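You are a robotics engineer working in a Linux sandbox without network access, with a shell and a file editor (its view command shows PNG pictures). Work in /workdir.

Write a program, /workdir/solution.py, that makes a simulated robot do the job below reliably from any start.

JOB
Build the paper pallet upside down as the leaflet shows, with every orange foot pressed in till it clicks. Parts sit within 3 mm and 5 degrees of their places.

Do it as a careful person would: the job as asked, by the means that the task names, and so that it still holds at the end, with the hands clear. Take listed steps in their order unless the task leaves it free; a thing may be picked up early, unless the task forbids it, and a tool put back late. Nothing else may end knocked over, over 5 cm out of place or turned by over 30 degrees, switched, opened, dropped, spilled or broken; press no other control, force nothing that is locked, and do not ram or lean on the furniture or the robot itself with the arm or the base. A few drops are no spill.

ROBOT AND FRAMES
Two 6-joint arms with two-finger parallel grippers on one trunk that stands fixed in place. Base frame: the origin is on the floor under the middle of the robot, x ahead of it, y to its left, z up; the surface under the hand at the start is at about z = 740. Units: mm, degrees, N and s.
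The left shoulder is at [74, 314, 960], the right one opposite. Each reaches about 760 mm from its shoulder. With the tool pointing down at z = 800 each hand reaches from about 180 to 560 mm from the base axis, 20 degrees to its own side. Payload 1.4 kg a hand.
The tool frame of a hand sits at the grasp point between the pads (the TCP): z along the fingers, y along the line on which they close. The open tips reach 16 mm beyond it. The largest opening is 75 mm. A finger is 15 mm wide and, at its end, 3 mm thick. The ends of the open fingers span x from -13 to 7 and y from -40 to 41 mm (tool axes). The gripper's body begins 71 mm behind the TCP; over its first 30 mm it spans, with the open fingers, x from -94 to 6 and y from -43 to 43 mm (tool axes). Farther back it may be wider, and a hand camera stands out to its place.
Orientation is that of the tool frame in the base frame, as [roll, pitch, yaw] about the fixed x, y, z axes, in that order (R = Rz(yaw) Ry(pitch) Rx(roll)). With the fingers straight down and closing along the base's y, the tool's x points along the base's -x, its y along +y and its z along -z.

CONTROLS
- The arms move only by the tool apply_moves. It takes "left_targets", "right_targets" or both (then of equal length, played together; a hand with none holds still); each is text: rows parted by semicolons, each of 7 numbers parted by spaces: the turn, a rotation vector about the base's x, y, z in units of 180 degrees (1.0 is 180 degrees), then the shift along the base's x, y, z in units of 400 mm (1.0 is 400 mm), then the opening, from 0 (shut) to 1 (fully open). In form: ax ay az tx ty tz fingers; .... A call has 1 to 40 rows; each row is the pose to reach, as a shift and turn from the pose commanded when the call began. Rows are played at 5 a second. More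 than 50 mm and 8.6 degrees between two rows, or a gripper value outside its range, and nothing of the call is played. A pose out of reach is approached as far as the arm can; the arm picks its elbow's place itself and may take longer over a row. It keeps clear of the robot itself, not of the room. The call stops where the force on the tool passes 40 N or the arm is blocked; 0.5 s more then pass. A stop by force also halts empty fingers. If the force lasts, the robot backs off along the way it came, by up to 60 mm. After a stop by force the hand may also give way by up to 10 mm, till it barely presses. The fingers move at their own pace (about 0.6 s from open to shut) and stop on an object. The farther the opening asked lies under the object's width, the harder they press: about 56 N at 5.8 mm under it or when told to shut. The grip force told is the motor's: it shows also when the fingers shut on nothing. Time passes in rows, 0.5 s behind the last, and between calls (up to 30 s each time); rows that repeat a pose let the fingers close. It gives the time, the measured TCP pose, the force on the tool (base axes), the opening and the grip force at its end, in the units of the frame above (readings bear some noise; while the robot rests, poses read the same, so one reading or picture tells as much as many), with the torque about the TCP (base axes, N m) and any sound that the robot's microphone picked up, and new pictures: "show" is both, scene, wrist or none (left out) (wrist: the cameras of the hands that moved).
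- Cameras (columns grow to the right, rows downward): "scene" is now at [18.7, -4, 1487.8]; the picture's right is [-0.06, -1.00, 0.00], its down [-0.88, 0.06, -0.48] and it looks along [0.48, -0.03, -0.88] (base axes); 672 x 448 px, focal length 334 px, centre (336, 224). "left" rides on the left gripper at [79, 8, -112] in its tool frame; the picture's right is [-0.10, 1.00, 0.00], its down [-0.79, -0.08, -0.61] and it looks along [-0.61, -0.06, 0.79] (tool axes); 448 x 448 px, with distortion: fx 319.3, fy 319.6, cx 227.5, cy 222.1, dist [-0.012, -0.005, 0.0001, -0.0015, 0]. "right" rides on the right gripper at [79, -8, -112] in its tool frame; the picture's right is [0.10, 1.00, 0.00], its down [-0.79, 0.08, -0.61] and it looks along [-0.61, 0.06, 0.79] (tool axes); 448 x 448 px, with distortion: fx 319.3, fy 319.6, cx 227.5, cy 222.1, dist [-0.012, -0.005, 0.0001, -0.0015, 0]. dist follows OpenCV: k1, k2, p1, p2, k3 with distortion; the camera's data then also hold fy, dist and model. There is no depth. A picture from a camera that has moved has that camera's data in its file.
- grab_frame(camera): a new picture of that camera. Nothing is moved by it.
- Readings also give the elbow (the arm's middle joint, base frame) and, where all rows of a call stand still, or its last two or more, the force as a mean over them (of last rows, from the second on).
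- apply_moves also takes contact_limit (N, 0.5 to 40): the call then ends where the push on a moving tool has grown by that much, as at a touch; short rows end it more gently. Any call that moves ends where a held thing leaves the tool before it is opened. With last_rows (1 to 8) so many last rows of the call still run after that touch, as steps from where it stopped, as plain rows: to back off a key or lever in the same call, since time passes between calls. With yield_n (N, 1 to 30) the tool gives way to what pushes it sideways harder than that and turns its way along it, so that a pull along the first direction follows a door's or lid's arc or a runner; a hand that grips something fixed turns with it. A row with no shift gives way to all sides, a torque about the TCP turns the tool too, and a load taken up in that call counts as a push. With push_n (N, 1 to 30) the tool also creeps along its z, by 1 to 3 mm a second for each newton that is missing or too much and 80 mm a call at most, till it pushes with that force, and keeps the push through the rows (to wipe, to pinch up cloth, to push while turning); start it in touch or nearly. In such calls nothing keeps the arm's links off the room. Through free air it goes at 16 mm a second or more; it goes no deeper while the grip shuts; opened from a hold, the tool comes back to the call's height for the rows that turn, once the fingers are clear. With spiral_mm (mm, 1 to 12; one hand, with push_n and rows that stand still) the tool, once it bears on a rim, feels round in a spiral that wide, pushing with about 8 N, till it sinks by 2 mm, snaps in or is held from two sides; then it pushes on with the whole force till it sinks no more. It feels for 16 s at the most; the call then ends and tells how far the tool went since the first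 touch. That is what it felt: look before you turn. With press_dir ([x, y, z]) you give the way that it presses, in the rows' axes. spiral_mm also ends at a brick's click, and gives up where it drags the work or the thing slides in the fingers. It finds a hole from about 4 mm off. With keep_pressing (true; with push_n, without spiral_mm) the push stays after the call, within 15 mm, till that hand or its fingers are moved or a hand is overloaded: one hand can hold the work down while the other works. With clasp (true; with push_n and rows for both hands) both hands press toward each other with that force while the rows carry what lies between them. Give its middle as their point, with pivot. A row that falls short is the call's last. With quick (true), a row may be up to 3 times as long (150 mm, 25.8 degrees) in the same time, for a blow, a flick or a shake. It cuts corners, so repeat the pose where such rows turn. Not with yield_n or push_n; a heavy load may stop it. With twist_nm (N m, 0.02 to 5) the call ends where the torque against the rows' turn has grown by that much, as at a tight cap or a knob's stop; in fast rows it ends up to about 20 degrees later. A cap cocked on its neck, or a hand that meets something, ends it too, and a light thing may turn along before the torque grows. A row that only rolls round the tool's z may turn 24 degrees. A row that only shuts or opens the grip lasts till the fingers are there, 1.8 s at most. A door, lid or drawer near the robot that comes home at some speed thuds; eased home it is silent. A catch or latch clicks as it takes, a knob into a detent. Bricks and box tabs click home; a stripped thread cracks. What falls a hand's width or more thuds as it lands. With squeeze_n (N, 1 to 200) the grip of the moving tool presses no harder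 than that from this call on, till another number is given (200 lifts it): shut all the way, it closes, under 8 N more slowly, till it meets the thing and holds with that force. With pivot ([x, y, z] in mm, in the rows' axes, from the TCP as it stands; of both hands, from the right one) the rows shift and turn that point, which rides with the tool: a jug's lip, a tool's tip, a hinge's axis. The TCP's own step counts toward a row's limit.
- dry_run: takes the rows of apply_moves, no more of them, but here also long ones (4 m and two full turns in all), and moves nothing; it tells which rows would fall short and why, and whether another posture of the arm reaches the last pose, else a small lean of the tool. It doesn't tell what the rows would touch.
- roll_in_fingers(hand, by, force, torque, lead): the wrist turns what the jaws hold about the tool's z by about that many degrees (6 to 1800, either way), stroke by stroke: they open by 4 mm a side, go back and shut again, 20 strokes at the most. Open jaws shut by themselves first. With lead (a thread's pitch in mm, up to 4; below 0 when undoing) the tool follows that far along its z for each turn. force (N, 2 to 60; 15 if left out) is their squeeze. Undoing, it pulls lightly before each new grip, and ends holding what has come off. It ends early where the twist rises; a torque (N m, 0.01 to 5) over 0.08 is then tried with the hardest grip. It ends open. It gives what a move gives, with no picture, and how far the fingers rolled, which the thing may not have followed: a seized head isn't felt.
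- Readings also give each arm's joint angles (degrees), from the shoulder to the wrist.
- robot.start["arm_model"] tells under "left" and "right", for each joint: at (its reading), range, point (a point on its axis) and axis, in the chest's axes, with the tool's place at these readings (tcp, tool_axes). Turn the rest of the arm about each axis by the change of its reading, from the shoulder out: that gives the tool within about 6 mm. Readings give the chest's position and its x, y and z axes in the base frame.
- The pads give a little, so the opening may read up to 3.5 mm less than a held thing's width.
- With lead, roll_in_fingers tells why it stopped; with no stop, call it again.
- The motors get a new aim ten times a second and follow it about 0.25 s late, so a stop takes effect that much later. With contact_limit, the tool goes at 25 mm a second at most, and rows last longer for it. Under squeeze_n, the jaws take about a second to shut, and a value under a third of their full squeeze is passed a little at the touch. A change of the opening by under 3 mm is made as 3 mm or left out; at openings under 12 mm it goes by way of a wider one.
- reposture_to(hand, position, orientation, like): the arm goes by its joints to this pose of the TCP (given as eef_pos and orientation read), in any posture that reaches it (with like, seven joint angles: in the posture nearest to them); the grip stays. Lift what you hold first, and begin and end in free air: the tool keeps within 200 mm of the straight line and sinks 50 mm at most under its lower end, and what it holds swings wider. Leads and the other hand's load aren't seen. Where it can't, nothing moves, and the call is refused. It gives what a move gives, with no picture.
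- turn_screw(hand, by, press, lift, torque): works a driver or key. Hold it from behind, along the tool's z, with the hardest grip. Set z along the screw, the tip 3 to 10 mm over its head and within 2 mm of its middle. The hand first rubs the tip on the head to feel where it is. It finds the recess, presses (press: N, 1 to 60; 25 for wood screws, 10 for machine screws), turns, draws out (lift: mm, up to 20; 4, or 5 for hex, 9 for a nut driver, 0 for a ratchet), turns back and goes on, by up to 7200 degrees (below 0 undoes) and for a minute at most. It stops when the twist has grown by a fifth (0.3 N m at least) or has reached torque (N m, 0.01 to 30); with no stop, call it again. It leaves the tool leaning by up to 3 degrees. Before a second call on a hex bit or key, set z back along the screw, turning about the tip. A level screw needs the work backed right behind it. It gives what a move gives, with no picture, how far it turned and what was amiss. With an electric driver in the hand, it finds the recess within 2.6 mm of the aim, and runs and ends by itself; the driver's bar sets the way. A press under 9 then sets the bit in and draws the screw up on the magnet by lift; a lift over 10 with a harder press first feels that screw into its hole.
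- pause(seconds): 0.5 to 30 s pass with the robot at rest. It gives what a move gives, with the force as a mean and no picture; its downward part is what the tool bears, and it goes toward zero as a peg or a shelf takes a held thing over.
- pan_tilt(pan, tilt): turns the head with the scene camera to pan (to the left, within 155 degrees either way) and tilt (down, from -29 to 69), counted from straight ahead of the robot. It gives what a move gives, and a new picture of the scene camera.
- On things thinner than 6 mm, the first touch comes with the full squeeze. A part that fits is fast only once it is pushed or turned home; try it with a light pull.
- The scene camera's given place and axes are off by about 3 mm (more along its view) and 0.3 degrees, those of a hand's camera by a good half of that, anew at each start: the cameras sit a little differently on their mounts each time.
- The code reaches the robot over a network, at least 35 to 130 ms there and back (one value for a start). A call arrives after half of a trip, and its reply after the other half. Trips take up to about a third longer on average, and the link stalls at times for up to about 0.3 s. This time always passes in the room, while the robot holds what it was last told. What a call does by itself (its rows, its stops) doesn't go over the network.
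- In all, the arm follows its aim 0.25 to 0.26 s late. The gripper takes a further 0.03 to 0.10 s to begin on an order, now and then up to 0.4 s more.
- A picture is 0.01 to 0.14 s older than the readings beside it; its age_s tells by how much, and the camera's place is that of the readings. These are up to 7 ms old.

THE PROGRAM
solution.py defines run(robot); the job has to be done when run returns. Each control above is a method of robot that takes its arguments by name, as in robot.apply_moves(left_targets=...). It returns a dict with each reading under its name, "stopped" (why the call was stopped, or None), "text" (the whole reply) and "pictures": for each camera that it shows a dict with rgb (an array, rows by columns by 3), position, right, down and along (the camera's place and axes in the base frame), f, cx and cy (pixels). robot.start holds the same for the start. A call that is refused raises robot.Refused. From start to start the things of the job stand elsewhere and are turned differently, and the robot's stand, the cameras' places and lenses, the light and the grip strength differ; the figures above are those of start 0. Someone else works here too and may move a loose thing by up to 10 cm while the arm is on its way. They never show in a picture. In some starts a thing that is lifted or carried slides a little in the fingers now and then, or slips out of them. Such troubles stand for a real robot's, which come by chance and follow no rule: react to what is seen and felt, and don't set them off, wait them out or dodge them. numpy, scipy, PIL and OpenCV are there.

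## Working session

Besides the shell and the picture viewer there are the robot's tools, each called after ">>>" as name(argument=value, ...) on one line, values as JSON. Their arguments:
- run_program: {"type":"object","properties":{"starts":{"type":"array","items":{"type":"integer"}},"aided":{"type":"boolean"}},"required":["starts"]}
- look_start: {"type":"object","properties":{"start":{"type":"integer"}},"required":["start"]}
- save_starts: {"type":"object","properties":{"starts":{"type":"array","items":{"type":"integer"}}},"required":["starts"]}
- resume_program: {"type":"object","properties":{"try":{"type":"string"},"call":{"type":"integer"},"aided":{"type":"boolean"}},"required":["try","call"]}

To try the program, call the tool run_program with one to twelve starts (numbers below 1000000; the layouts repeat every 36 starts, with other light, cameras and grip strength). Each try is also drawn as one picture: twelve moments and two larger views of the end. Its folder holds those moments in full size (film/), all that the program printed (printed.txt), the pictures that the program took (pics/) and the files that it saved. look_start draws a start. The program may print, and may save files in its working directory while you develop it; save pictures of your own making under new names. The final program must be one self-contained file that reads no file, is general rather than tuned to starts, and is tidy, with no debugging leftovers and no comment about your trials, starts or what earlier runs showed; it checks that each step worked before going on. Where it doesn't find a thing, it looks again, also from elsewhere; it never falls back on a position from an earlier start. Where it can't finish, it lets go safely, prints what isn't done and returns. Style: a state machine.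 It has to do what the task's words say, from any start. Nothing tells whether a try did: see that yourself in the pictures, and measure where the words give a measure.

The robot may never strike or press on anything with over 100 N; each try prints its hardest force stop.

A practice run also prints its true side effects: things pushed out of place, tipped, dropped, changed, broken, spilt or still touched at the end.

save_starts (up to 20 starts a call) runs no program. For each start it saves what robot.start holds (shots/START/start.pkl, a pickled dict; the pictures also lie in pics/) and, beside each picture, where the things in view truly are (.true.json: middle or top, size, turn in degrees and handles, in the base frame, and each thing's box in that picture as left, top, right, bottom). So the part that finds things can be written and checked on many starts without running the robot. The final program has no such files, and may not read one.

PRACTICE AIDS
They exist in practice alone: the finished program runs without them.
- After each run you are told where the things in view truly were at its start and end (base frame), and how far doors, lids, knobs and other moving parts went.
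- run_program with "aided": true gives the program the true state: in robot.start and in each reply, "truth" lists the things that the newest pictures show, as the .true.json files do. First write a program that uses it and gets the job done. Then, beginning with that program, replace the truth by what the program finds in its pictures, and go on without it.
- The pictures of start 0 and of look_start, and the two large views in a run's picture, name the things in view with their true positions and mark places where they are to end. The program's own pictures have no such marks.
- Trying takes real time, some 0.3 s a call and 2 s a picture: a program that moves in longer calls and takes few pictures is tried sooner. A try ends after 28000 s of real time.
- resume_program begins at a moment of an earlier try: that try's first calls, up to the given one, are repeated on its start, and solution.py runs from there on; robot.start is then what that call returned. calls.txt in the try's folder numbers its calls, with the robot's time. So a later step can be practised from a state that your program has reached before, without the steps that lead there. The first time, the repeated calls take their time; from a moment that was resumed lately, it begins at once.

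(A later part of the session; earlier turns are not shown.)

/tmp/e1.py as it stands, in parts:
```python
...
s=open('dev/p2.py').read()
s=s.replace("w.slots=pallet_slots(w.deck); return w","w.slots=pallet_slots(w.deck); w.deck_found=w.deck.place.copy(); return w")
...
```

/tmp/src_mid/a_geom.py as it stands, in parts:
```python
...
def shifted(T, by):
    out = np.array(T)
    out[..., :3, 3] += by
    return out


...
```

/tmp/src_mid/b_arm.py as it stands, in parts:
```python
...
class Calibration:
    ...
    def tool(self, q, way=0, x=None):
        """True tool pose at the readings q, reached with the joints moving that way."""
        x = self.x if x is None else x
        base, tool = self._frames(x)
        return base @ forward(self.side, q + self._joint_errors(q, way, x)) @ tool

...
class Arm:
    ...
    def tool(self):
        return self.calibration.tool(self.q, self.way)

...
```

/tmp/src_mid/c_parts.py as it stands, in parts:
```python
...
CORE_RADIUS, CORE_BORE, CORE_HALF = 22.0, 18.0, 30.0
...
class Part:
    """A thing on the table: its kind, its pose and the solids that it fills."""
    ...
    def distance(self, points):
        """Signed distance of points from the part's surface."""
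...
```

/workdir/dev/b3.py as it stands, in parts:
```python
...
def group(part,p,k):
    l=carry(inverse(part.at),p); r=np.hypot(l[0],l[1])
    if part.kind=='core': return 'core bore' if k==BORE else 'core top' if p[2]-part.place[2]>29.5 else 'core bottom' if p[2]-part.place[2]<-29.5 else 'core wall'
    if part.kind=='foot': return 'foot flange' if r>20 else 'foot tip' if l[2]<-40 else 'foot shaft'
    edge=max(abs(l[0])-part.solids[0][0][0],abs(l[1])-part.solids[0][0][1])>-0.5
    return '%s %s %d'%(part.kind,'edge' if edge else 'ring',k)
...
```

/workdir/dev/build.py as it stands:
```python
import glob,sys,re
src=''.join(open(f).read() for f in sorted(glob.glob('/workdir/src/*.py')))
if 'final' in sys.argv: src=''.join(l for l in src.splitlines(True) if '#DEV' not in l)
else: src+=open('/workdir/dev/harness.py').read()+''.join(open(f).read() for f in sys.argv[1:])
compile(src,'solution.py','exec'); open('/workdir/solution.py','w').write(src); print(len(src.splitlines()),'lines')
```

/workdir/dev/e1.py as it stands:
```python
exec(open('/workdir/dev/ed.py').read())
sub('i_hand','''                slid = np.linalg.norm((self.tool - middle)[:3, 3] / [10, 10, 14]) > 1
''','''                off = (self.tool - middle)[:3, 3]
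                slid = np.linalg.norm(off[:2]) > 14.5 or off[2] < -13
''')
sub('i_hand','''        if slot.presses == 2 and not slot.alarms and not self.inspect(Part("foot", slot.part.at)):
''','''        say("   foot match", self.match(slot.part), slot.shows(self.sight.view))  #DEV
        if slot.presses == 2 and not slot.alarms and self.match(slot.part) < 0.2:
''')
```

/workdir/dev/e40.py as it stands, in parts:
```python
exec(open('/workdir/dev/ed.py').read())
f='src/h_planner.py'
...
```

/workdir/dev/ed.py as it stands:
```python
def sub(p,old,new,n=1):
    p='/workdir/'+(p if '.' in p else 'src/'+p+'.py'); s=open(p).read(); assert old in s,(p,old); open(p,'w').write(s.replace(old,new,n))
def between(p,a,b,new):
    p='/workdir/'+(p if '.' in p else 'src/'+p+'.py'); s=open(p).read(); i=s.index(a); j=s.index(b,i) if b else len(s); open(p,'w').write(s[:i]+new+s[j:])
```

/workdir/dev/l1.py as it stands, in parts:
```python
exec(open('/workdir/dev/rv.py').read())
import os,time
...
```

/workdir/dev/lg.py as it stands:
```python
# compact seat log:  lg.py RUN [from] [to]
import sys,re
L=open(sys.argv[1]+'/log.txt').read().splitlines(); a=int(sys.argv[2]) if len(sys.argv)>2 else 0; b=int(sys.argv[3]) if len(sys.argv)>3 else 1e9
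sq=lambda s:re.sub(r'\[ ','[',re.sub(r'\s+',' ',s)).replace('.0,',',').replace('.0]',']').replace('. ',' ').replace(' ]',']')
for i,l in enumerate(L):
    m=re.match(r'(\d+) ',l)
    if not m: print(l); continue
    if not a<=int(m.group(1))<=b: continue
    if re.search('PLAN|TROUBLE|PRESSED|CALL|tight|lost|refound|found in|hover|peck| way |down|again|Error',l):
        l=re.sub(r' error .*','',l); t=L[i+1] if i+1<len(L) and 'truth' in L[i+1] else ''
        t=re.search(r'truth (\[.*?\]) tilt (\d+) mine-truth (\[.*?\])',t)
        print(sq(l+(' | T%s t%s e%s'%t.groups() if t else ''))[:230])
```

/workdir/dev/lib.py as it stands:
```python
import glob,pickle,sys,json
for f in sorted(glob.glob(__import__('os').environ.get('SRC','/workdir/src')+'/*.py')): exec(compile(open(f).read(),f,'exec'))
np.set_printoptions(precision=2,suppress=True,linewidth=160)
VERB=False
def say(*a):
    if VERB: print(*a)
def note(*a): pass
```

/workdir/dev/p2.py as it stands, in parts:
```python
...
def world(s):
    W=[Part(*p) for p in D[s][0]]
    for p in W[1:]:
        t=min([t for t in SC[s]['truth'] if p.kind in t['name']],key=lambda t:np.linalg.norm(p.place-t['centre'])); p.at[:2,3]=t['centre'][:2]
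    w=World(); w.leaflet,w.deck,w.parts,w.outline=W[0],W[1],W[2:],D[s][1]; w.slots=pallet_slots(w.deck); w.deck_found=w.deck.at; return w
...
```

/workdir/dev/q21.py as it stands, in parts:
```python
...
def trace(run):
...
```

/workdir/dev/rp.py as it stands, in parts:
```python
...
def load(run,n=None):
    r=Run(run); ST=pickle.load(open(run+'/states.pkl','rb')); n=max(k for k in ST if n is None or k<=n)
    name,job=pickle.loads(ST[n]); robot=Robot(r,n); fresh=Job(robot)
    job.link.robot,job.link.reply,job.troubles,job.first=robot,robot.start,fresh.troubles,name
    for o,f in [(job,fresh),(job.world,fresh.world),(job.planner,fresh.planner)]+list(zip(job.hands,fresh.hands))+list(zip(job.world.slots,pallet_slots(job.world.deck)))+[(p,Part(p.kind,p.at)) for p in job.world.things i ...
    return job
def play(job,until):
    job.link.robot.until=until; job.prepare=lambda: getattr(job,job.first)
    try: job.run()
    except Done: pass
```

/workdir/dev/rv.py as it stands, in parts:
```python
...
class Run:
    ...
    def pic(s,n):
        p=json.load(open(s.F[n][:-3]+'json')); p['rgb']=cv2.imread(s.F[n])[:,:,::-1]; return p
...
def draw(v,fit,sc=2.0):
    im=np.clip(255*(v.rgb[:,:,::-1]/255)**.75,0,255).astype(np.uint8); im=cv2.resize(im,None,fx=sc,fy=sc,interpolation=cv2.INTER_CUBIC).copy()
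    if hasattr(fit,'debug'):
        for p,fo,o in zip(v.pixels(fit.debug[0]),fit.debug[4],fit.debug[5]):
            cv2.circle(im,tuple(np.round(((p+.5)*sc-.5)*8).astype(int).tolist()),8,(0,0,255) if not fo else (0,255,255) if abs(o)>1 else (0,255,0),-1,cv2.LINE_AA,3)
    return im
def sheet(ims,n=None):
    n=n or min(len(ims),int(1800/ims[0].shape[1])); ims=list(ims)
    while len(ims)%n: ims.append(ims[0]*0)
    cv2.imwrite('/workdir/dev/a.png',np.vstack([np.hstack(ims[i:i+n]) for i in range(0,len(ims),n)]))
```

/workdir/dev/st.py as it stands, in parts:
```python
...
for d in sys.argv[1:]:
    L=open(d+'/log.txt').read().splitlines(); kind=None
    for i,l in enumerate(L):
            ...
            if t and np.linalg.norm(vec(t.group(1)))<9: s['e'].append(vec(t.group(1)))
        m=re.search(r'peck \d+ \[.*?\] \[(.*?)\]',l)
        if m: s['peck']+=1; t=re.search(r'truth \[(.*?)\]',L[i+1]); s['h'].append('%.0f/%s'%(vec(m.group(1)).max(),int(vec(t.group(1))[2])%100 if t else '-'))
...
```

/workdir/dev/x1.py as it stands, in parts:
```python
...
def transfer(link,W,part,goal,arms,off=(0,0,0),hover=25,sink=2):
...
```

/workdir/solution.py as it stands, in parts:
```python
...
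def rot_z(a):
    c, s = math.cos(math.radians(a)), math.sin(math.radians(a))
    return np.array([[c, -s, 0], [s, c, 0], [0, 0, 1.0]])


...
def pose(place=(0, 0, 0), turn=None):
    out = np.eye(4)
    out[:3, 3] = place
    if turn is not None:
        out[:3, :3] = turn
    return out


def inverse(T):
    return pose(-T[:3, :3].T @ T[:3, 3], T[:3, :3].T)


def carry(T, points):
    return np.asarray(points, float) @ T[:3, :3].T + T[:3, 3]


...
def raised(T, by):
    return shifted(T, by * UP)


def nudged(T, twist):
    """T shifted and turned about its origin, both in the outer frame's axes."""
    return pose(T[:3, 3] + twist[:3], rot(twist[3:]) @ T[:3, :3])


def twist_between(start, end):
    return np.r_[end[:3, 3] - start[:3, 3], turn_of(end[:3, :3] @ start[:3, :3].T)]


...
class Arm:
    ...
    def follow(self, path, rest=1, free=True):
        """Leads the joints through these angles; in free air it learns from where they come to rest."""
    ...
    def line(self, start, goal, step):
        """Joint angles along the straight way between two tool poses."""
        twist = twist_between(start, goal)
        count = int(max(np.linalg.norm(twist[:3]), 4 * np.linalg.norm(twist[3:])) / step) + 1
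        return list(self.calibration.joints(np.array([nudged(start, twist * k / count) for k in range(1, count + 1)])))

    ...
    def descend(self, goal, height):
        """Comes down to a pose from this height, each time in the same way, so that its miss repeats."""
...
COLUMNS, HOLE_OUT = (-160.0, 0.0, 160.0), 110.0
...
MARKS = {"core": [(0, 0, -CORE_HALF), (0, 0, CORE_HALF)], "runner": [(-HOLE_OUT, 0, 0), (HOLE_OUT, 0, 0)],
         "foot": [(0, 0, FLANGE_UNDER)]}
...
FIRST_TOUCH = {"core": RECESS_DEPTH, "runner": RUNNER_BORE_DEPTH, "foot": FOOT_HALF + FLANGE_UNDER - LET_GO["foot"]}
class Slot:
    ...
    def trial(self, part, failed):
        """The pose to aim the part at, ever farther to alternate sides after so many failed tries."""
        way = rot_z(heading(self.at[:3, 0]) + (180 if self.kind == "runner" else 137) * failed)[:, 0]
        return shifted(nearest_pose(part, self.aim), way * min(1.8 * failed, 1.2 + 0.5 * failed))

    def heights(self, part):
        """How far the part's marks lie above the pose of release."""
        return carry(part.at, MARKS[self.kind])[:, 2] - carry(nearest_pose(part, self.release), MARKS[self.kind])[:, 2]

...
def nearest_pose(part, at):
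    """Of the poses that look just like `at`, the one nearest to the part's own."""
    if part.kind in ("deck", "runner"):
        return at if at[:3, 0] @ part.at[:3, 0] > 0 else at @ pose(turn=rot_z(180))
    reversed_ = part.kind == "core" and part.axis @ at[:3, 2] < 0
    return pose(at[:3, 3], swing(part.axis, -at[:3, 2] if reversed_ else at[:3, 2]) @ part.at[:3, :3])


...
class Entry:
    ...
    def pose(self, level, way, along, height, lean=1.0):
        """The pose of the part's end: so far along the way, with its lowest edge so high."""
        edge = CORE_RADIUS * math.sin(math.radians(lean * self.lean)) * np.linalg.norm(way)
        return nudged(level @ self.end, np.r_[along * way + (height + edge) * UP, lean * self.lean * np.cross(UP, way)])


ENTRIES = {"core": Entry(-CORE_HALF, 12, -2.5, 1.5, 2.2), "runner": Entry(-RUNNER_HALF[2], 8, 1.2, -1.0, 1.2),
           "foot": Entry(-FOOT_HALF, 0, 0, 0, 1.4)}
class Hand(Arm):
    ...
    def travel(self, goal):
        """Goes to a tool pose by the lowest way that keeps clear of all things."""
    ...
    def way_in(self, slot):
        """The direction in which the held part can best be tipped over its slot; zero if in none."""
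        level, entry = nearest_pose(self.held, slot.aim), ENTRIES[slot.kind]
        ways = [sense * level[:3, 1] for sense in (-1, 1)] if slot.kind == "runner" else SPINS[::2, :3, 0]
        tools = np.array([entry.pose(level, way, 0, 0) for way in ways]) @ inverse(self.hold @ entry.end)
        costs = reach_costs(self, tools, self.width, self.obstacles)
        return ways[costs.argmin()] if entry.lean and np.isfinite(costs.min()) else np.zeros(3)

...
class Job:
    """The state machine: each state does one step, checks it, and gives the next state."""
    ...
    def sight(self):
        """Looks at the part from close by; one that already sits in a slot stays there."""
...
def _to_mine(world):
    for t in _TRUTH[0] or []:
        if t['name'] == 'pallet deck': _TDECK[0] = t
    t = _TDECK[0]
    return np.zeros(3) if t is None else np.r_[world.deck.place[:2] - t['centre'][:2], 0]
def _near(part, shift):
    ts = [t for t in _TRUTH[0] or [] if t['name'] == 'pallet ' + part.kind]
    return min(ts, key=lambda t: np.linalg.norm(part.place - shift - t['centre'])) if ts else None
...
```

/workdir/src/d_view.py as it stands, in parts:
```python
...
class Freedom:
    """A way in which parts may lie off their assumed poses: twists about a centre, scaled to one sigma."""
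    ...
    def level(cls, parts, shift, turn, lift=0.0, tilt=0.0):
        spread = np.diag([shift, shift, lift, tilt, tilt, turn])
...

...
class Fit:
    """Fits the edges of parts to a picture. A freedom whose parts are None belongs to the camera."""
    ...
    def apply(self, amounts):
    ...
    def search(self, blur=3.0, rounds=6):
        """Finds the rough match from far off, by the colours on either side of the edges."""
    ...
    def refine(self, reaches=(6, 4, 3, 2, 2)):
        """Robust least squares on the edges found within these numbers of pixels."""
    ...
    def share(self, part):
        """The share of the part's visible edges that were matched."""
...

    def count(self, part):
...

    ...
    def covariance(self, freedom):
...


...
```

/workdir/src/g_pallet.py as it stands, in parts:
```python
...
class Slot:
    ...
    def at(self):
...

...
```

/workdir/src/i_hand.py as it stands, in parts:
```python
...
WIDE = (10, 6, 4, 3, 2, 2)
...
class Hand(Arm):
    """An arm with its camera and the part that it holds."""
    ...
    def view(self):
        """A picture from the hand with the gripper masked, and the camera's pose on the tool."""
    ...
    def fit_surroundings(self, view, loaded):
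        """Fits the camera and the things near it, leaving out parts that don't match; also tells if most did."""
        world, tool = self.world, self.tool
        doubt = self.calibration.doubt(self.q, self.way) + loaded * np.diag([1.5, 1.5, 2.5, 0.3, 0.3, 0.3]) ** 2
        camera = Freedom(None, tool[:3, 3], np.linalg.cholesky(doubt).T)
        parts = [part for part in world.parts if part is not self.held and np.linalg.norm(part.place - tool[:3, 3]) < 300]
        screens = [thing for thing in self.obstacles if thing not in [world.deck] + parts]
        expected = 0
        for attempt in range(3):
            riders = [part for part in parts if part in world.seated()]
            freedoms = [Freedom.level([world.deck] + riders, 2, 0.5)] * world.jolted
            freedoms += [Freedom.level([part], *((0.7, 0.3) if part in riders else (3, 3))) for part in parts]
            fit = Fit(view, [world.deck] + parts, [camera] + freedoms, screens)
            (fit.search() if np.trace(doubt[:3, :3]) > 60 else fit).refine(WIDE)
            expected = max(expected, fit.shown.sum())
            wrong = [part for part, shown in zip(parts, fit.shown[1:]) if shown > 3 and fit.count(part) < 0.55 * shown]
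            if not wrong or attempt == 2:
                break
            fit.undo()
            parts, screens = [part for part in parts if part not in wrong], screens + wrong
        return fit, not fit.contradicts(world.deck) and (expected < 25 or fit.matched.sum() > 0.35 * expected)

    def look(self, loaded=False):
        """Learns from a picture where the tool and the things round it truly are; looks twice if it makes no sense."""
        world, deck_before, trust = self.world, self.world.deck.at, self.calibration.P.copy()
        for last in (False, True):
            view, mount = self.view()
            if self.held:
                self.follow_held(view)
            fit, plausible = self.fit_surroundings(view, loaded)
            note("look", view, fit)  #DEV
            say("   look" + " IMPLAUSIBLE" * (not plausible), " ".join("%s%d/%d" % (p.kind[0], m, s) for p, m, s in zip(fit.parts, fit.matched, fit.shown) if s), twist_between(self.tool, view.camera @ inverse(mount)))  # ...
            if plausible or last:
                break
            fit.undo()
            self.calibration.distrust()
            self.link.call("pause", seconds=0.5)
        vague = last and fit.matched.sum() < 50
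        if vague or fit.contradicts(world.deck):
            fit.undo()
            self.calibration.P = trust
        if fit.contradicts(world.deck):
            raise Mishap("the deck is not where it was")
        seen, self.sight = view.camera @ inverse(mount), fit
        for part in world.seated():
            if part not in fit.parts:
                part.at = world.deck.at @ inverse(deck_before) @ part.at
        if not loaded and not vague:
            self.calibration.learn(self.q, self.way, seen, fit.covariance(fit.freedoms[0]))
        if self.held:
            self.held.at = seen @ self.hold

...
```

```bash
cd /workdir; python dev/e1.py 2>&1 | tail -1; cat > dev/rs.py <<'E'
# runner seats: rs.py RUNS
import sys,re,numpy as np
vec=lambda s:np.array(s.replace(',',' ').split(),float)
for d in sys.argv[1:]:
    L=open(d+'/log.txt').read().splitlines(); cur=None; out=[]
    for i,l in enumerate(L):
        m=re.search(r'^(\d+) PLAN (\w+) (\w+) .*-> \[(.*?)\] (\w*) (a\S+ l\S+)',l)
        if m:
            cur=None
            if m.group(2)=='runner' and m.group(5)=='slot':
                g=vec(m.group(4)); cur=[m.group(1),m.group(3)[0],'r%d'%np.hypot(g[0]-74,g[1]-(314 if m.group(3)=='left' else -314)),m.group(6)]; out.append(cur)
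        m=re.search(r'peck \d+ \[.*?\] \[(.*?)\]',l)
        if m and cur: cur.append('/'.join('%.0f'%v for v in vec(m.group(1))))
        if 'TROUBLE' in l and cur: cur.append('!'+l.split('TROUBLE')[1][9:30]); cur=None
    for c in out:
        if len(c)>6 or c[-1][0]=='!': print(d[5:],' '.join(c))
E
python dev/rs.py runs/049_* runs/042_* runs/041_*; python dev/st.py runs/049_* runs/042_* runs/041_* | grep seats
```

```text
AssertionError: ('/workdir/src/i_hand.py', '                slid = np.linalg.norm((self.tool - middle)[:3, 3] / [10, 10, 14]) > 1\n')
049_start116 227 r r498 a-45 l-18 4/2 4/4 4/1 4/4 4/1 5/4 4/0 ! does not go in
049_start116 292 r r499 a-60 l-9 0/3 2/3 -0/2
049_start116 329 r r431 a-45 l-18 ! is gone from before 
049_start212 169 r r597 a-30 l-36 5/7 5/8 5/8 5/8 4/6 5/10 3/5 ! does not go in
049_start213 146 r r632 a-60 l-45 7/6 8/6 1/0
049_start215 162 l r406 a-30 l-36 3/6 7/7 0/1
049_start215 191 r r593 a-30 l-36 5/1 6/5 4/2 5/6 4/3 7/7 3/3 ! does not go in
049_start215 256 r r595 a-75 l-27 2/4 2/4 -1/0
049_start216 168 r r586 a-30 l-36 5/6 5/7 5/7 5/7 5/8 4/7 1/1
049_start217 252 r r519 a-45 l-18 ! is gone from before 
049_start217 261 r r519 a-45 l-18 2/4 4/4 -2/1
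042_start207 222 r r530 a90 l27 2/3 2/5 -1/-0
042_start208 172 r r639 a90 l27 5/12 6/9 3/4 5/8 2/4 5/9 1/4 ! does not go in
042_start208 256 r r527 a-75 l-9 -0/4 4/3 0/3 4/3 5/6 4/3 5/7 ! does not go in
041_start116 216 r r606 a-30 l-36 !t arm stopped: stoppe
041_start116 226 r r606 a-30 l-36 5/4 8/8 6/2 8/8 2/2 8/8 2/1
041_start116 293 r r506 a-45 l-18 2/6 1/4 -1/2
041_start116 452 r r438 a-45 l-18 !t arm stopped: stoppe
041_start116 462 r r438 a-60 l0 ! is gone from before 
041_start116 471 r r438 a-30 l-36 ! is gone from before 
041_start116 480 r r438 a-90 l0 ! is gone from before 
041_start116 530 r r437 a-45 l-18 3/0 3/-0 8/3 2/-0
041_start121 153 r r604 a-30 l-36 7/6 7/5 7/6 7/5 1/1
041_start121 204 r r498 a-45 l-18 1/4 2/4 -0/4 2/4 -0/5 3/5 0/4 ! does not go in
041_start121 263 r r498 a-60 l-9 -2/-3 ! does not sit in its 
041_start122 156 r r562 a-30 l-36 3/4 4/5 1/2
041_start122 187 r r464 a-45 l-18 -1/5 -1/4 -1/1
041_start124 208 r r468 a-45 l-18 -0/4 0/3 0/3 6/8 5/9 6/7 -0/3 ! does not go in
041_start148 161 r r581 a-45 l-27 3/2 5/7 3/3 6/6 0/2
041_start148 206 r r477 a-45 l-18 2/4 3/4 -2/-0
041_start150 146 r r535 a-45 l-18 2/4 3/4 -1/1
041_start152 229 r r607 a-30 l-36 2/5 2/5 1/1
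041_start152 287 r r437 a-45 l-18 !t arm stopped: stoppe
041_start173 165 r r412 a-45 l-18 2/4 3/5 -0/2
041_start178 191 r r596 a-15 l-45 5/2 8/5 5/0 8/5 1/0
041_start178 238 r r472 a-45 l-18 -0/3 2/3 -1/0
041_start188 225 r r609 a-30 l-36 2/6 5/6 3/3 7/8 1/2
041_start188 270 r r505 a-45 l-18 3/0 3/2 2/2
041_start188 303 r r435 a-45 l-18 2/4 2/4 0/2
foot seats 204 hovers 412 pecks 201 rms first [2.2 2.5 2.1] later [1.3 1.  1.7] e [-0.  -0.3  0.5] +- [1.1 1.2 0.6]
core seats 217 hovers 453 pecks 249 rms first [3.8 3.8 1.9] later [1.2 1.2 1.6] e [ 1.  -0.7 -0.9] +- [1.1 1.2 0.7]
runner seats 116 hovers 530 pecks 225 rms first [3.  4.3 1.6] later [1.1 1.  1. ] e [-0.3  0.3 -0.5] +- [1.9 0.8 1.2]
```

```bash
cd /workdir; grep -E "^(1[789][0-9]|20[0-5]) " runs/049_start212/log.txt | grep -v " fit " | sed -E 's/ +/ /g' | cut -c1-200 | head -60; python dev/ov.py runs/049_start212 181,183,185,215 1.0
```

```text
171 look d13/13 r114/114 r112/114 r63/64 c10/11 [-0.1 0.7 -0.5 0.3 0.1 -0.1]
171 == take
171 found [-0.1 -2.1 0. 0. 0. 0.9] gap 4.3
173 look d10/10 r76/78 r123/128 r28/28 c4/5 [ 0.4 -0.1 0.4 -0. 0. -0. ]
174 approach [ 0.1 1.5 -2. ]
175 gripped 56.6
177 look d9/9 r96/97 r78/78 [-0.1 -0.2 -0.3 -0. 0. -0. ]
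177 == seat
179 look d13/13 f31/32 f34/35 c65/66 [-1.4 0.2 -0.2 -0.3 -0. 0.2]
179 way [ 0. -1. -0.] [ 0. -1. -0.]
179 room 30.0 0.0
181 look d8/8 f35/35 f42/43 c36/38 c6/10 [ 0.4 -1.7 0.5 -0.2 -0.2 -0.1]
181 hover 0 miss [ 2.9 -3.8 0.9 -0.3 -0. -0.4] error [ 2. -1.7 0.2 -0.2 0.2 -0.2] [ 1.3 -0.2 1.7]
181 truth [481.0, 124.0, 826.0] tilt 8 mine-truth [-4. 0.2 -0.1] my tilt 7.7 deck [475.0, -30.0] -90.0
181 room 30.0 0.0
183 look d8/8 f32/32 f36/38 c28/30 [-0.1 -0.3 -0.1 -0. 0. -0. ]
183 hover 1 miss [-0.9 -0.2 -0.1 -0.2 0.2 -0.1] error [ 1.3 -1.7 -0. -0.1 0.2 -0.3] [ 0.9 -0.6 1.2]
183 truth [477.0, 127.0, 825.0] tilt 8 mine-truth [-3.8 0.7 -0.1] my tilt 7.8 deck [475.0, -30.0] -90.0
185 look d7/7 f42/42 f28/30 c31/32 [-0.7 0. 1. -0.1 0.1 0. ]
185 peck 1 [ 0.4 0.8 6.2 0.7 -0.4 0. ] [5.4 7. ] [-6.9 -8.8 1.5]
185 truth [479.0, 131.0, 818.0] tilt 1 mine-truth [-4.4 0. 0.2] my tilt 0.8 deck [475.0, -30.0] -90.0
185 room 30.0 0.0
187 look d9/9 f33/33 f38/39 c26/27 c5/7 [ 0.3 -0.6 0.7 -0.1 -0.1 -0. ]
187 hover 2 miss [ 2.1 -1.1 1.5 -0.5 0. 0.1] error [ 3.1 -2.2 1. -0.3 0.1 -0.1] [0.8 0. 1.2]
187 truth [482.0, 127.0, 826.0] tilt 8 mine-truth [-3.9 -0.2 0.5] my tilt 7.5 deck [475.0, -30.0] -90.0
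187 room 30.0 0.0
189 look d7/8 f36/36 f37/38 c28/29 [-0.2 0.1 0.2 -0. -0. 0. ]
189 hover 3 miss [-1.3 -2.1 -0.7 -0. 0.3 0. ] error [ 2.4 -3.8 -0.4 -0.1 0.3 -0.2] [0.5 0.6 0.9]
189 truth [480.0, 126.0, 824.0] tilt 8 mine-truth [-5.1 -0.3 0.3] my tilt 8.0 deck [475.0, -30.0] -90.0
189 room 30.0 0.0
191 look d8/8 f35/35 f37/38 c24/27 c6/9 [ 0. -0.3 -0.3 -0. 0.1 -0. ]
191 hover 4 miss [ 0.5 0.6 0.1 -0.1 0.4 -0.2] error [ 2.5 -2.8 0.3 -0.1 0.4 -0.2] [-0.2 1.3 1.3]
191 truth [481.0, 128.0, 825.0] tilt 8 mine-truth [-4.6 0.3 0.1] my tilt 7.9 deck [475.0, -30.0] -90.0
193 look d7/7 f41/42 f34/34 c28/28 [-0.3 -0.2 0.3 -0.2 -0. -0. ]
193 peck 4 [ 4.7 0.2 6.3 0.4 -0.7 -0.1] [5. 7.5] [-5.5 -7.4 1.6]
193 truth [484.0, 130.0, 818.0] tilt 1 mine-truth [-5. 0.2 0.3] my tilt 0.8 deck [475.0, -30.0] -90.0
193 room 30.0 0.0
195 look d7/7 f33/34 f36/36 c28/29 [ 0. -0.2 0.4 -0.1 -0.1 0. ]
195 hover 5 miss [-1.7 0.5 0.7 -0.4 -0.5 -0.2] error [ 0.8 -2.6 0.2 -0.2 0.3 -0.4] [0.2 0. 2. ]
195 truth [476.0, 128.0, 825.0] tilt 8 mine-truth [-5.6 0.2 0.6] my tilt 7.6 deck [475.0, -30.0] -90.0
195 room 30.0 0.0
197 look d7/7 f33/34 f34/34 c26/28 [ 0.1 -0. 0.4 -0. -0. -0. ]
197 hover 6 miss [-0.4 0.1 0.1 0.1 0.3 0.2] error [ 0.6 -2.3 -0.2 0. 0.4 -0.2] [0.4 0.6 1. ]
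197 truth [477.0, 128.0, 825.0] tilt 8 mine-truth [-5.2 -0.2 0.1] my tilt 8.1 deck [475.0, -30.0] -90.0
199 look d7/7 f45/46 f30/30 c27/29 [-0.5 0.1 0.3 -0.3 0. 0. ]
199 peck 6 [-0.7 1.3 6.4 0.3 -0.7 0.2] [5. 7.8] [-5.7 -8.1 2.5]
199 truth [479.0, 131.0, 818.0] tilt 1 mine-truth [-5.3 0.4 0.4] my tilt 0.8 deck [475.0, -30.0] -90.0
199 room 30.0 0.0
201 look d8/8 f36/36 f37/38 c23/25 c5/7 [ 0.3 -0.4 0.3 -0.1 -0. -0. ]
201 hover 7 miss [ 1.9 -0.1 0.4 -0.4 -0.3 -0.5] error [ 1.3 -2.3 -0.3 -0.2 0.2 -0.4] [0.8 0.6 1.4]
201 truth [484.0, 128.0, 825.0] tilt 8 mine-truth [-5.4 -0.3 0.4] my tilt 7.6 deck [475.0, -30.0] -90.0
201 room 30.0 0.0
203 look d7/7 f34/34 f34/34 c23/24 c5/8 [-0.2 -0.2 -0.3 -0.1 0. 0. ]
203 hover 8 miss [ 0.4 0.8 -0.7 -0.2 0. 0.2] error [ 1.7 -1.4 -0.9 -0.1 0. -0.1] [1.6 0.1 1.4]
203 truth [482.0, 129.0, 824.0] tilt 8 mine-truth [-4.8 -0.6 0.3] my tilt 7.8 deck [475.0, -30.0] -90.0
205 look d6/6 f45/48 f28/30 c24/25 [-0. -0. 0.2 -0.2 -0. -0. ]
205 peck 8 [ 5.7 0.7 6.3 0.8 -0.8 -0.1] [4.8 7.8] [-5.4 -8.3 1.4]
205 truth [485.0, 130.0, 818.0] tilt 1 mine-truth [-5.4 1.6 0.3] my tilt 1.1 deck [475.0, -29.0] -90.0
205 room 30.0 0.0
```

View /workdir/dev/a.png

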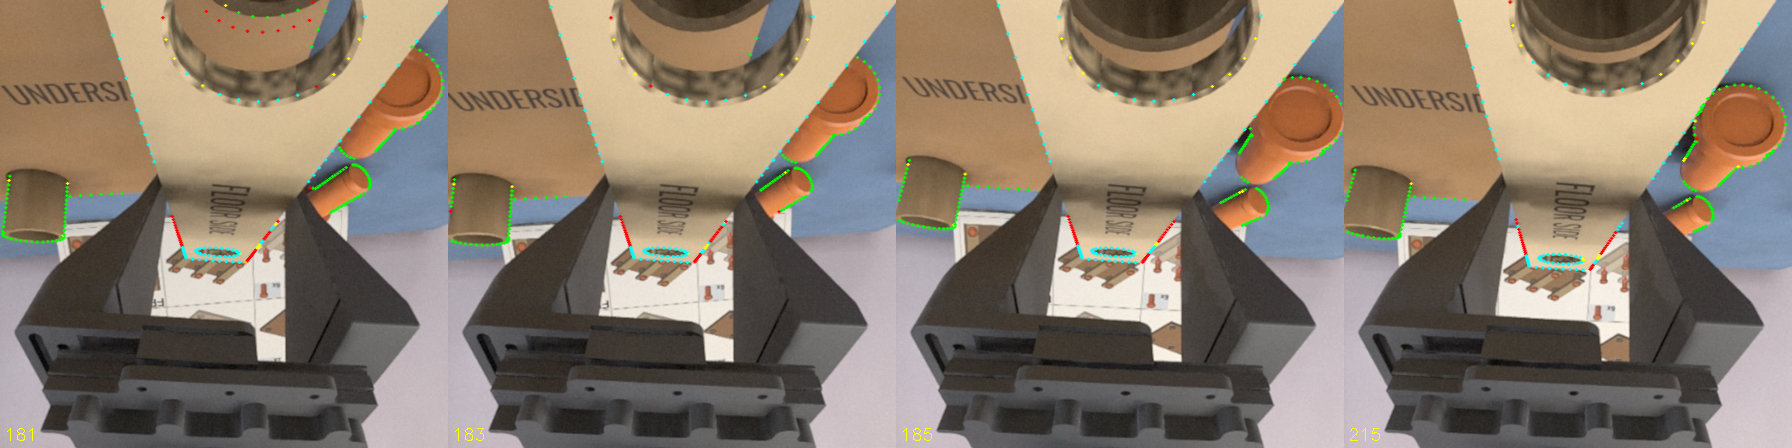

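```bash
cd /workdir; cat dev/ov.py; cat > dev/q32.py <<'E'
exec(open('/workdir/dev/rv.py').read())
ims=[]
for spec in sys.argv[1:]:
    run,ns=spec.split(':'); r=Run('runs/'+run)
    for n in map(int,ns.split(',')):
        im=r.pic(n)['rgb'][:,:,::-1]; im=np.clip(255*(im/255)**.7,0,255).astype(np.uint8)[:300].copy(); cv2.putText(im,'%s %d'%(run[9:],n),(4,290),0,.6,(0,255,255),2); ims.append(im)
sheet(ims,4)
E
python dev/q32.py 049_start116:255,257,265,283 049_start215:223,225,245,247; python dev/lg.py runs/041_start121 204 250 | grep peck | cut -c1-130
```

```text
# usage: ov.py RUNDIR calls [scale] [raw]  -> dev/a.png with fitted edges
import sys,pickle,cv2,numpy as np,glob
d=sys.argv[1]; N,C=pickle.load(open(d+'/notes.pkl','rb')); sc=float(sys.argv[3]) if len(sys.argv)>3 else .66; raw='raw' in sys.argv
idx=[]
for t in sys.argv[2].split(','):
    a=t.split('-'); idx+=list(range(int(a[0]),int(a[-1])+1))
ims=[]
files=sorted([f for f in glob.glob(d+'/pics/*.png') if '/000_' not in f],key=lambda f:int(f.split('/')[-1].split('_')[0]))
FILES=dict(zip([k+1 for k,c in enumerate(C) if c[0] in('grab_frame','pan_tilt')],files))
for i in idx:
    for f in [FILES[i]] if i in FILES else []:
        im=cv2.imread(f)
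        if 'scene' in f: im=cv2.resize(im[20:330,110:560],(448,448),interpolation=cv2.INTER_CUBIC)
        im=(255*(im/255)**.75).astype(np.uint8); im=cv2.resize(im,None,fx=sc,fy=sc,interpolation=cv2.INTER_AREA if sc<1 else cv2.INTER_CUBIC).copy()
        last={n['tag']:n for n in N if n['n']==i}
        for n in last.values():
            if n['px'] is None or raw or 'scene' in f: continue
            for p,fo,o in zip(n['px'],n['found'],n['off']):
                c=(0,0,255) if not fo else (0,255,255) if abs(o)>1 else (255,255,0) if n['tag']!='look' else (0,255,0)
                cv2.circle(im,tuple(np.round(((p+.5)*sc-.5)*8).astype(int).tolist()),8,c,-1,cv2.LINE_AA,3)
        cv2.putText(im,str(i),(4,im.shape[0]-8),0,.55,(0,255,255),1); ims.append(im)
n=min(len(ims),int(1800/ims[0].shape[1]))
while len(ims)%n: ims.append(ims[0]*0)
cv2.imwrite('/workdir/dev/a.png',np.vstack([np.hstack(ims[i:i+n]) for i in range(0,len(ims),n)]))
222 peck 2 [2.8 -0.3 2.2 0.5 -0.8 -0.4] [0.7 3.7] [-4.5 -3.9 -0.5] | T[476, -29, 816] t1 e[0.5 -0.4 -1.8]
226 peck 3 [4.2 -0.7 2.9 0.3 -0.6 -0.3] [1.7 4] [-4 -5 1.3] | T[478, -30, 816] t1 e[-0 0.3 -1.1]
234 peck 6 [1.7 -1.1 1.7 0.5 -1.2 -0.7] [-0.5 3.9] [-4 -3.8 -0.2] | T[475, -30, 815] t2 e[0.5 -0.2 -1.3]
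240 peck 8 [4.5 -1.1 3.2 0.6 -0.6 -0.4] [2.1 4.3] [-4 -4.1 0.7] | T[478, -30, 817] t2 e[0.4 -0.1 -1.8]
244 peck 9 [0.9 -0.9 2.3 0.9 -1.3 -0.9] [-0.3 4.8] [-2.9 -4.2 1] | T[474, -30, 816] t2 e[0.6 0 -1.7]
248 peck 10 [5.3 -0.2 3.8 0.5 -0.6 -0.3] [2.7 4.9] [-5.5 -3.7 0.9] | T[479, -29, 817] t2 e[0.1 -0.2 -1.2]
```

View /workdir/dev/a.png

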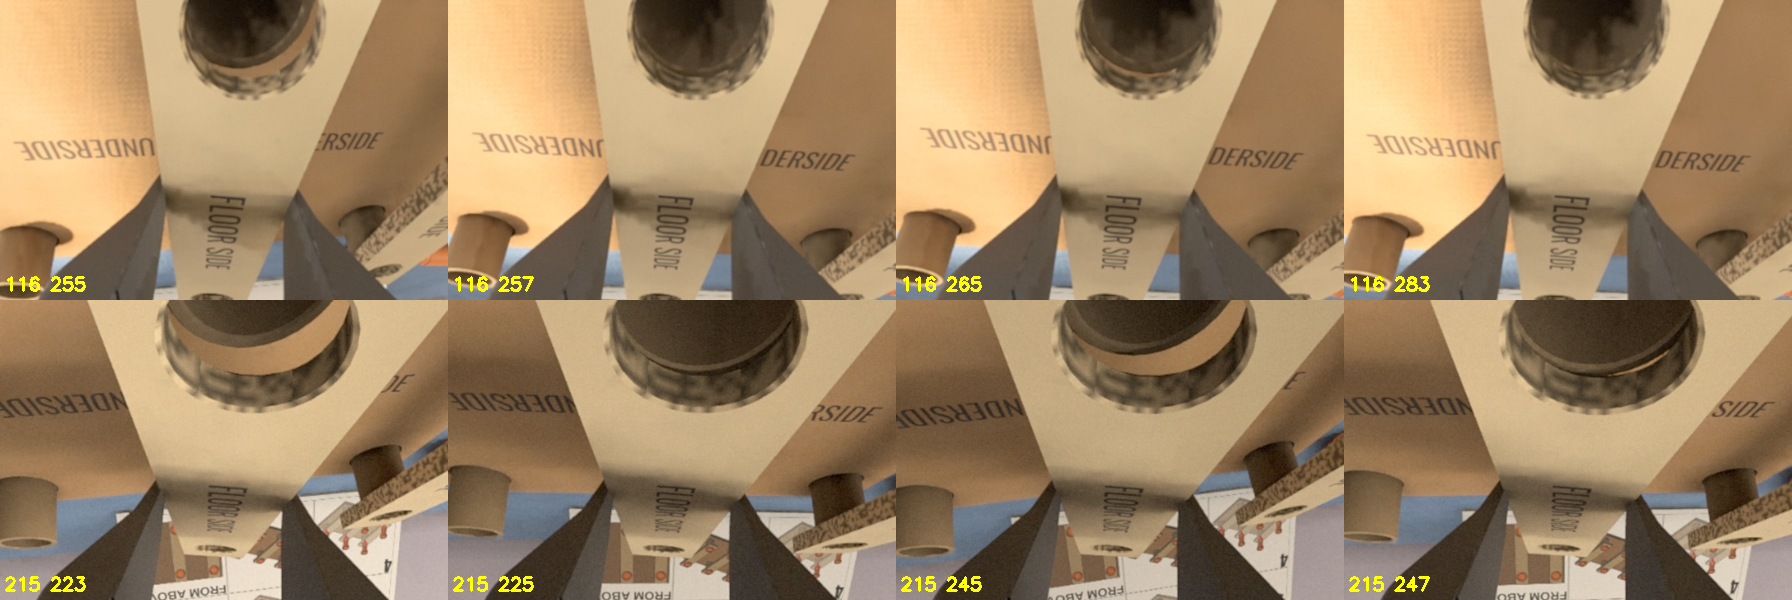

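```bash
cd /workdir; cat > dev/q33.py <<'E'
exec(open('/workdir/dev/rp.py').read())
VERB=False
ims=[]
of=Hand.fit_surroundings
def fs(self,view,loaded):
    fit,ok=of(self,view,loaded)
    if self.held and self.held.kind=='runner' and self.tool[2,3]<900 and job.state_seat:
        slot=job.transfer.slot; cam=view.camera.copy()
        doubt=self.calibration.doubt(self.q,self.way); post=fit.covariance(fit.freedoms[0])
        core=min((s.part for s in slot.supports),key=lambda c:np.linalg.norm(c.place-view.eye))
        res=[]
        for dx in range(-8,9,2):
            g=Part('core',shifted(core.at,dx*slot.at[:3,0]*np.sign(slot.at[0,0]))); f=Fit(view,[g],[Freedom.level([g],1,1)],[t for t in self.obstacles if t is not core]).refine((6,4,3,2))
            res.append('%d/%d:%.1f'%(f.matched[0],f.shown[0],(g.place-core.place)[0]))
        print(job.link.robot.n,'in' if core in fit.parts else 'OUT',np.sqrt(np.diag(doubt))[:3].round(1),np.sqrt(np.diag(post))[:3].round(1),' '.join(res))
        if len(ims)<4: ims.append(draw(view,fit,1.0)[:300])
    return fit,ok
Hand.fit_surroundings=fs
os_=Hand.seat
def st(self,*a):
    job.state_seat=True; return os_(self,*a)
Hand.seat=st
for run,a,b in [('049_start212',169,190),('049_start215',191,210),('049_start116',227,246)]:
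    print(run); job=load('runs/'+run,a); job.state_seat=False; play(job,b)
    if run=='049_start212': ims[:]=ims[:2]; keep=list(ims); ims.clear()
sheet(keep+ims[:2],4)
E
python dev/q33.py
```

```text
049_start212
179 in [1.8 1.7 2.5] [0.9 0.4 0.6] 0/0:-8.0 0/0:-6.0 0/0:-4.0 0/0:-2.0 0/0:0.0 0/0:2.0 0/0:4.0 0/0:6.0 0/0:8.0
181 in [1.6 1.5 2. ] [0.6 0.4 0.4] 0/0:-8.0 0/0:-6.0 2/2:-4.6 6/10:-0.0 6/10:0.1 7/10:0.2 3/11:0.9 1/16:6.1 1/17:8.2
183 OUT [0.8 0.6 0.7] [0.6 0.3 0.4] 1/2:-8.9 8/8:-4.5 8/9:-4.4 8/9:-4.4 6/14:0.2 5/14:0.4 3/14:0.8 2/18:6.5 1/17:7.5
185 OUT [1.4 1.4 1.8] [1.3 1.3 0.5] 2/10:-7.9 14/14:-3.4 14/14:-3.3 14/14:-3.3 8/14:1.1 5/13:1.4 5/13:1.6 1/8:5.7 0/0:8.0
187 in [1.6 1.5 2. ] [0.9 0.8 0.5] 0/0:-8.0 0/0:-6.0 0/0:-4.7 4/7:-0.1 5/7:0.0 5/7:0.1 1/13:4.7 1/15:6.7 1/17:8.7
189 OUT [1. 1. 1.] [0.8 0.7 0.5] 0/0:-8.9 7/7:-4.4 7/7:-4.4 8/8:-4.4 7/13:0.2 6/13:0.4 3/13:1.3 1/17:4.7 1/19:7.7
049_start215
203 in [2.4 2.  2.9] [0.7 0.6 0.4] 0/0:-8.0 0/0:-6.0 0/0:-4.0 0/0:-2.0 0/0:0.0 0/0:2.0 0/0:4.0 0/0:6.0 0/0:8.0
205 OUT [1.7 1.8 2.1] [0.6 0.7 0.3] 0/0:-8.0 1/1:-6.4 7/7:-2.0 7/7:-2.0 7/7:-1.9 6/12:2.7 6/12:2.8 4/12:3.1 0/14:8.0
207 in [0.8 0.9 0.6] [0.4 0.4 0.3] 0/5:-6.1 1/6:-4.9 1/7:-4.7 11/11:-0.1 11/11:-0.0 11/11:-0.0 6/14:4.6 6/14:4.8 3/14:5.1
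209 in [0.7 0.7 0.9] [0.4 0.4 0.2] 0/1:-7.1 1/6:-4.9 1/7:-4.6 11/11:-0.0 11/11:-0.0 11/11:0.0 6/15:4.7 6/15:4.8 4/15:5.1
049_start116
237 in [1.3 1.4 1.6] [0.5 0.4 0.4] 5/10:-4.7 5/10:-4.5 5/10:-4.4 10/13:-0.1 10/13:-0.0 11/13:0.0 11/13:0.1 2/15:4.9 1/16:7.9
239 in [1.2 1.3 1.4] [0.4 0.4 0.3] 5/11:-7.2 6/13:-4.5 6/13:-4.4 13/14:-0.0 13/14:-0.0 13/14:0.0 6/14:4.4 6/14:4.5 4/14:4.9
241 in [0.7 0.7 0.8] [0.4 0.4 0.3] 2/10:-9.4 7/12:-5.3 5/12:-5.0 15/15:-0.0 15/15:0.0 15/15:0.0 7/17:4.3 8/18:4.6 5/17:5.1
243 in [0.5 0.5 0.4] [0.4 0.3 0.3] 3/11:-8.4 5/13:-5.0 7/13:-4.5 14/16:-0.0 14/16:0.0 14/16:0.0 7/15:4.4 6/14:4.5 7/15:4.9
245 in [1.  1.  1.1] [1.3 1.3 0.5] 5/13:-8.2 4/14:-4.7 4/15:-4.3 11/14:-0.0 11/14:0.0 11/14:0.1 0/0:4.0 0/0:6.0 0/0:8.0
```

View /workdir/dev/a.png

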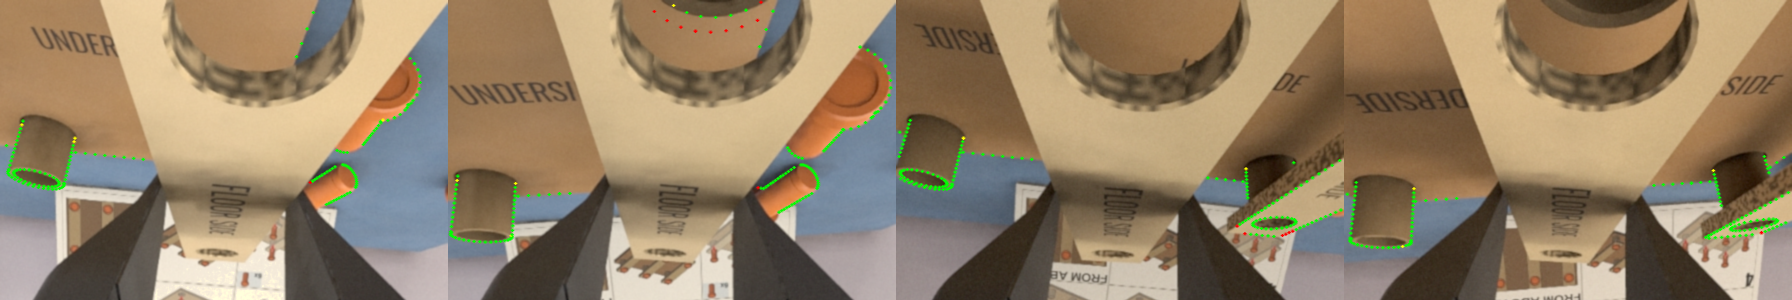

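```bash
cd /workdir; cat > dev/e1.py <<'E'
exec(open('/workdir/dev/ed.py').read())
sub('i_hand','''            (fit.search() if np.trace(doubt[:3, :3]) > 60 else fit).refine(WIDE)
''','''            (fit.search() if np.trace(doubt[:3, :3]) > 60 else fit).refine(WIDE)
            if riders and self.held and self.held.kind == "runner":
                self.check_rim(fit, min(riders, key=lambda part: np.linalg.norm(part.place - view.eye)))
''')
sub('i_hand','''    def look(self, loaded=False):
''','''    def check_rim(self, fit, core):
        """Through the held runner's hole, one edge of a core's rim may pass for the other: tries a rim's width either way."""
        if core.kind != "core" or core.distance(fit.view.eye) > 110 or fit.count(core) < 2 or fit.share(core) > 0.7:
            return
        first = fit.amounts
        step = np.linalg.solve(fit.freedoms[0].twists, np.r_[(CORE_RADIUS - CORE_BORE) * self.held.at[:3, 0], 0, 0, 0])
        for sense in (-1, 1, 0):
            fit.apply(first + sense * np.pad(step, (0, len(first) - 6)))
            if fit.refine().share(core) > 0.8:
                break
        say("   rim", sense, fit.count(core), fit.share(core))  #DEV

    def look(self, loaded=False):
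''')
E
python dev/e1.py; cat > dev/q33.py <<'E'
exec(open('/workdir/dev/rp.py').read())
def say(*a):
    if any(k in a[0] for k in ('rim','hover','peck')): print(job.link.robot.n,*[np.round(x,1) if isinstance(x,np.ndarray) else x for x in a[:4]])
for run,a,b in [('049_start212',169,190),('049_start215',191,215),('049_start216',168,190)]:
    print(run); job=load('runs/'+run,a)
    try: play(job,b)
    except AssertionError: pass
E
python dev/q33.py
```

```text
049_start212
181    rim 0 6.0 0.576923076923077
181    hover 0 miss [ 2.9 -3.8  0.9 -0.3 -0.  -0.4]
183    rim 1 9.7 1.0
183    hover 1 miss [ 1.6 -0.5  0.5 -0.   0.3 -0.3]
185    hover 2 miss [ 2.8  1.8 -6.6 -7.2 -0.3 -0.2]
187    hover 3 miss [ 6.9 -1.2  1.6 -0.4  0.2 -0.2]
189    hover 4 miss [ 3.8 -2.1 -0.6  0.   0.6 -0.4]
049_start215
205    rim -1 7.4 0.925
205    hover 0 miss [ 5.2 -6.2 -1.  -0.5  0.4 -1. ]
207    hover 1 miss [ 0.4  1.1  0.4 -0.2  0.4  0.2]
209    hover 2 miss [ 0.4 -1.4  0.7  0.   0.2 -0.2]
211    hover 3 miss [ 0.3 -0.1 -0.2 -0.3  0.4  0.2]
213    peck 3 [ 1.   0.6  2.7  0.3 -0.9  0.2] [4.6 0.9]
215    hover 4 miss [-0.6 -0.7 -2.6 -0.8  2.  -0.3]
049_start216
180    rim 0 5.0 0.625
180    hover 0 miss [ 4.9 -6.1 -1.3 -2.7  3.7 -0.1]
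182    rim 1 12.4 0.8051948051948052
182    hover 1 miss [ 0.4 -0.9 -3.9 -0.   0.8  0.2]
184    hover 2 miss [ 2.  -2.1 -2.4 -0.4  0.9 -0. ]
186    hover 3 miss [ 3.6  1.4 -7.3 -6.1  0.2  0.2]
188    hover 4 miss [2.6 0.2 0.5 0.2 0.4 0.2]
190    hover 5 miss [ 4.1 -0.7  1.   0.3  0.5  0.5]
```

```bash
cd /workdir; cat > dev/x4.py <<'E'

_seat = Hand.seat
VARIANTS = {
 'A': [(1.2,0,-3,1),(-1,0,-3,1),(0,0,-3,0)],
 'B': [(1.2,2.5,9,1),(1.2,2.5,-3,1),(-1,-2.5,-3,1),(0,0,-3,0)],
 'C': [(2.6,0,9,1),(2.6,0,-3,1),(-2.4,0,-3,1),(0,0,-3,0)],
 'D': [(1.2,0,-3,1),(-1,0,-3,1),(0,0,-3,0),(0,-3,-3,0),(0,3,-3,0),(0,0,-3,0)],
 'E': [(1.2,0,-3,1),(-1,0,-6,1),(0,0,-8,0)],
}
def _xseat(self, slot, put):
    if slot.kind != 'runner': return _seat(self, slot, put)
    part, entry, touch = self.held, ENTRIES[slot.kind], FIRST_TOUCH[slot.kind]
    self.travel(raised(put, touch + 45)); self.look()
    way, offset, misses, k = self.way_in(slot), np.zeros(6), 0, 0
    rng = np.random.default_rng(_N[0]); order = [v for _ in range(4) for v in rng.permutation(list(VARIANTS))]
    for attempt in range(70):
        level = slot.trial(part, 0)
        command = nudged(entry.pose(level, way, entry.start, touch + 4), offset) @ inverse(self.hold @ entry.end)
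        joints = self.calibration.joints(command)
        self.descend(command, 16); self.look()
        level, grip = slot.trial(part, 0), inverse(self.hold @ entry.end)
        miss = twist_between(entry.pose(level, way, entry.start, touch + 4), part.at @ entry.end)
        error = twist_between(self.calibration.tool(joints) @ inverse(grip), part.at @ entry.end)
        offset += (-error - offset) * (0.7 if attempt else 1) * [1, 1, 1, 0, 0, 1]
        off = np.linalg.norm(miss[:2]) + HOLE_OUT * abs(math.radians(miss[5]))
        if error[2] > 16: return False
        misses += 1
        if off > entry.within * (0.8 + 0.2 * misses): continue
        holes = carry(level, MARKS['runner']); near = np.argmin(np.linalg.norm(holes - self.sight.view.eye, axis=1)); run = holes[1 - near] - holes[near]
        def at(along, far, depth, lean):
            yaw = math.degrees(far * np.cross(run, way)[2] / 220 ** 2)
            return pose(holes[near], rot_z(yaw)) @ pose(-holes[near]) @ entry.pose(level, way, along, depth, lean) @ grip
        steps = VARIANTS[order[k]]
        poses = [self.tool] + [at(*s) for s in steps]
        for i, s in enumerate(steps):
            if s[0] == steps[0][0] and s[3] == 1: poses[i + 1] = shifted(poses[i + 1], miss[:3] * [1, 1, 0])
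        self.follow([q for a, b in zip(poses, poses[1:]) for q in self.line(a, b, 3.5)], free=False)
        self.world.jolted, misses = True, 0
        self.look(loaded=True)
        t = _near(part, _to_mine(self.world)); h = slot.heights(part); tw = twist_between(nearest_pose(part, slot.aim), part.at)
        say('XP', order[k], '%.1f %.1f' % (h[near], h[1 - near]), t['centre'][2], t['tilt'], 'x %.1f y %.1f yaw %.1f' % (tw[0], tw[1] * way[1], tw[5] * np.sign(np.cross(run, way)[2])), 'miss %.1f %.1f' % (miss[0], miss[1] * way[1]))
        k += 1
        if k == len(order): break
    return _seat(self, slot, put)
Hand.seat = _xseat
_plan = Job.plan
def plan(self):
    if all(s.part for s in self.world.slots if s.kind != 'foot'): return None
    return _plan(self)
Job.plan = plan
E
python dev/build.py dev/x4.py; python -c "import ast;ast.parse(open('solution.py').read())"; python dev/smoke.py runs/021_start9 140 2>&1 | tail -2
```

```text
2590 lines
calls 131 robot s 274.3 real s 15 cpu 18
replayed
```

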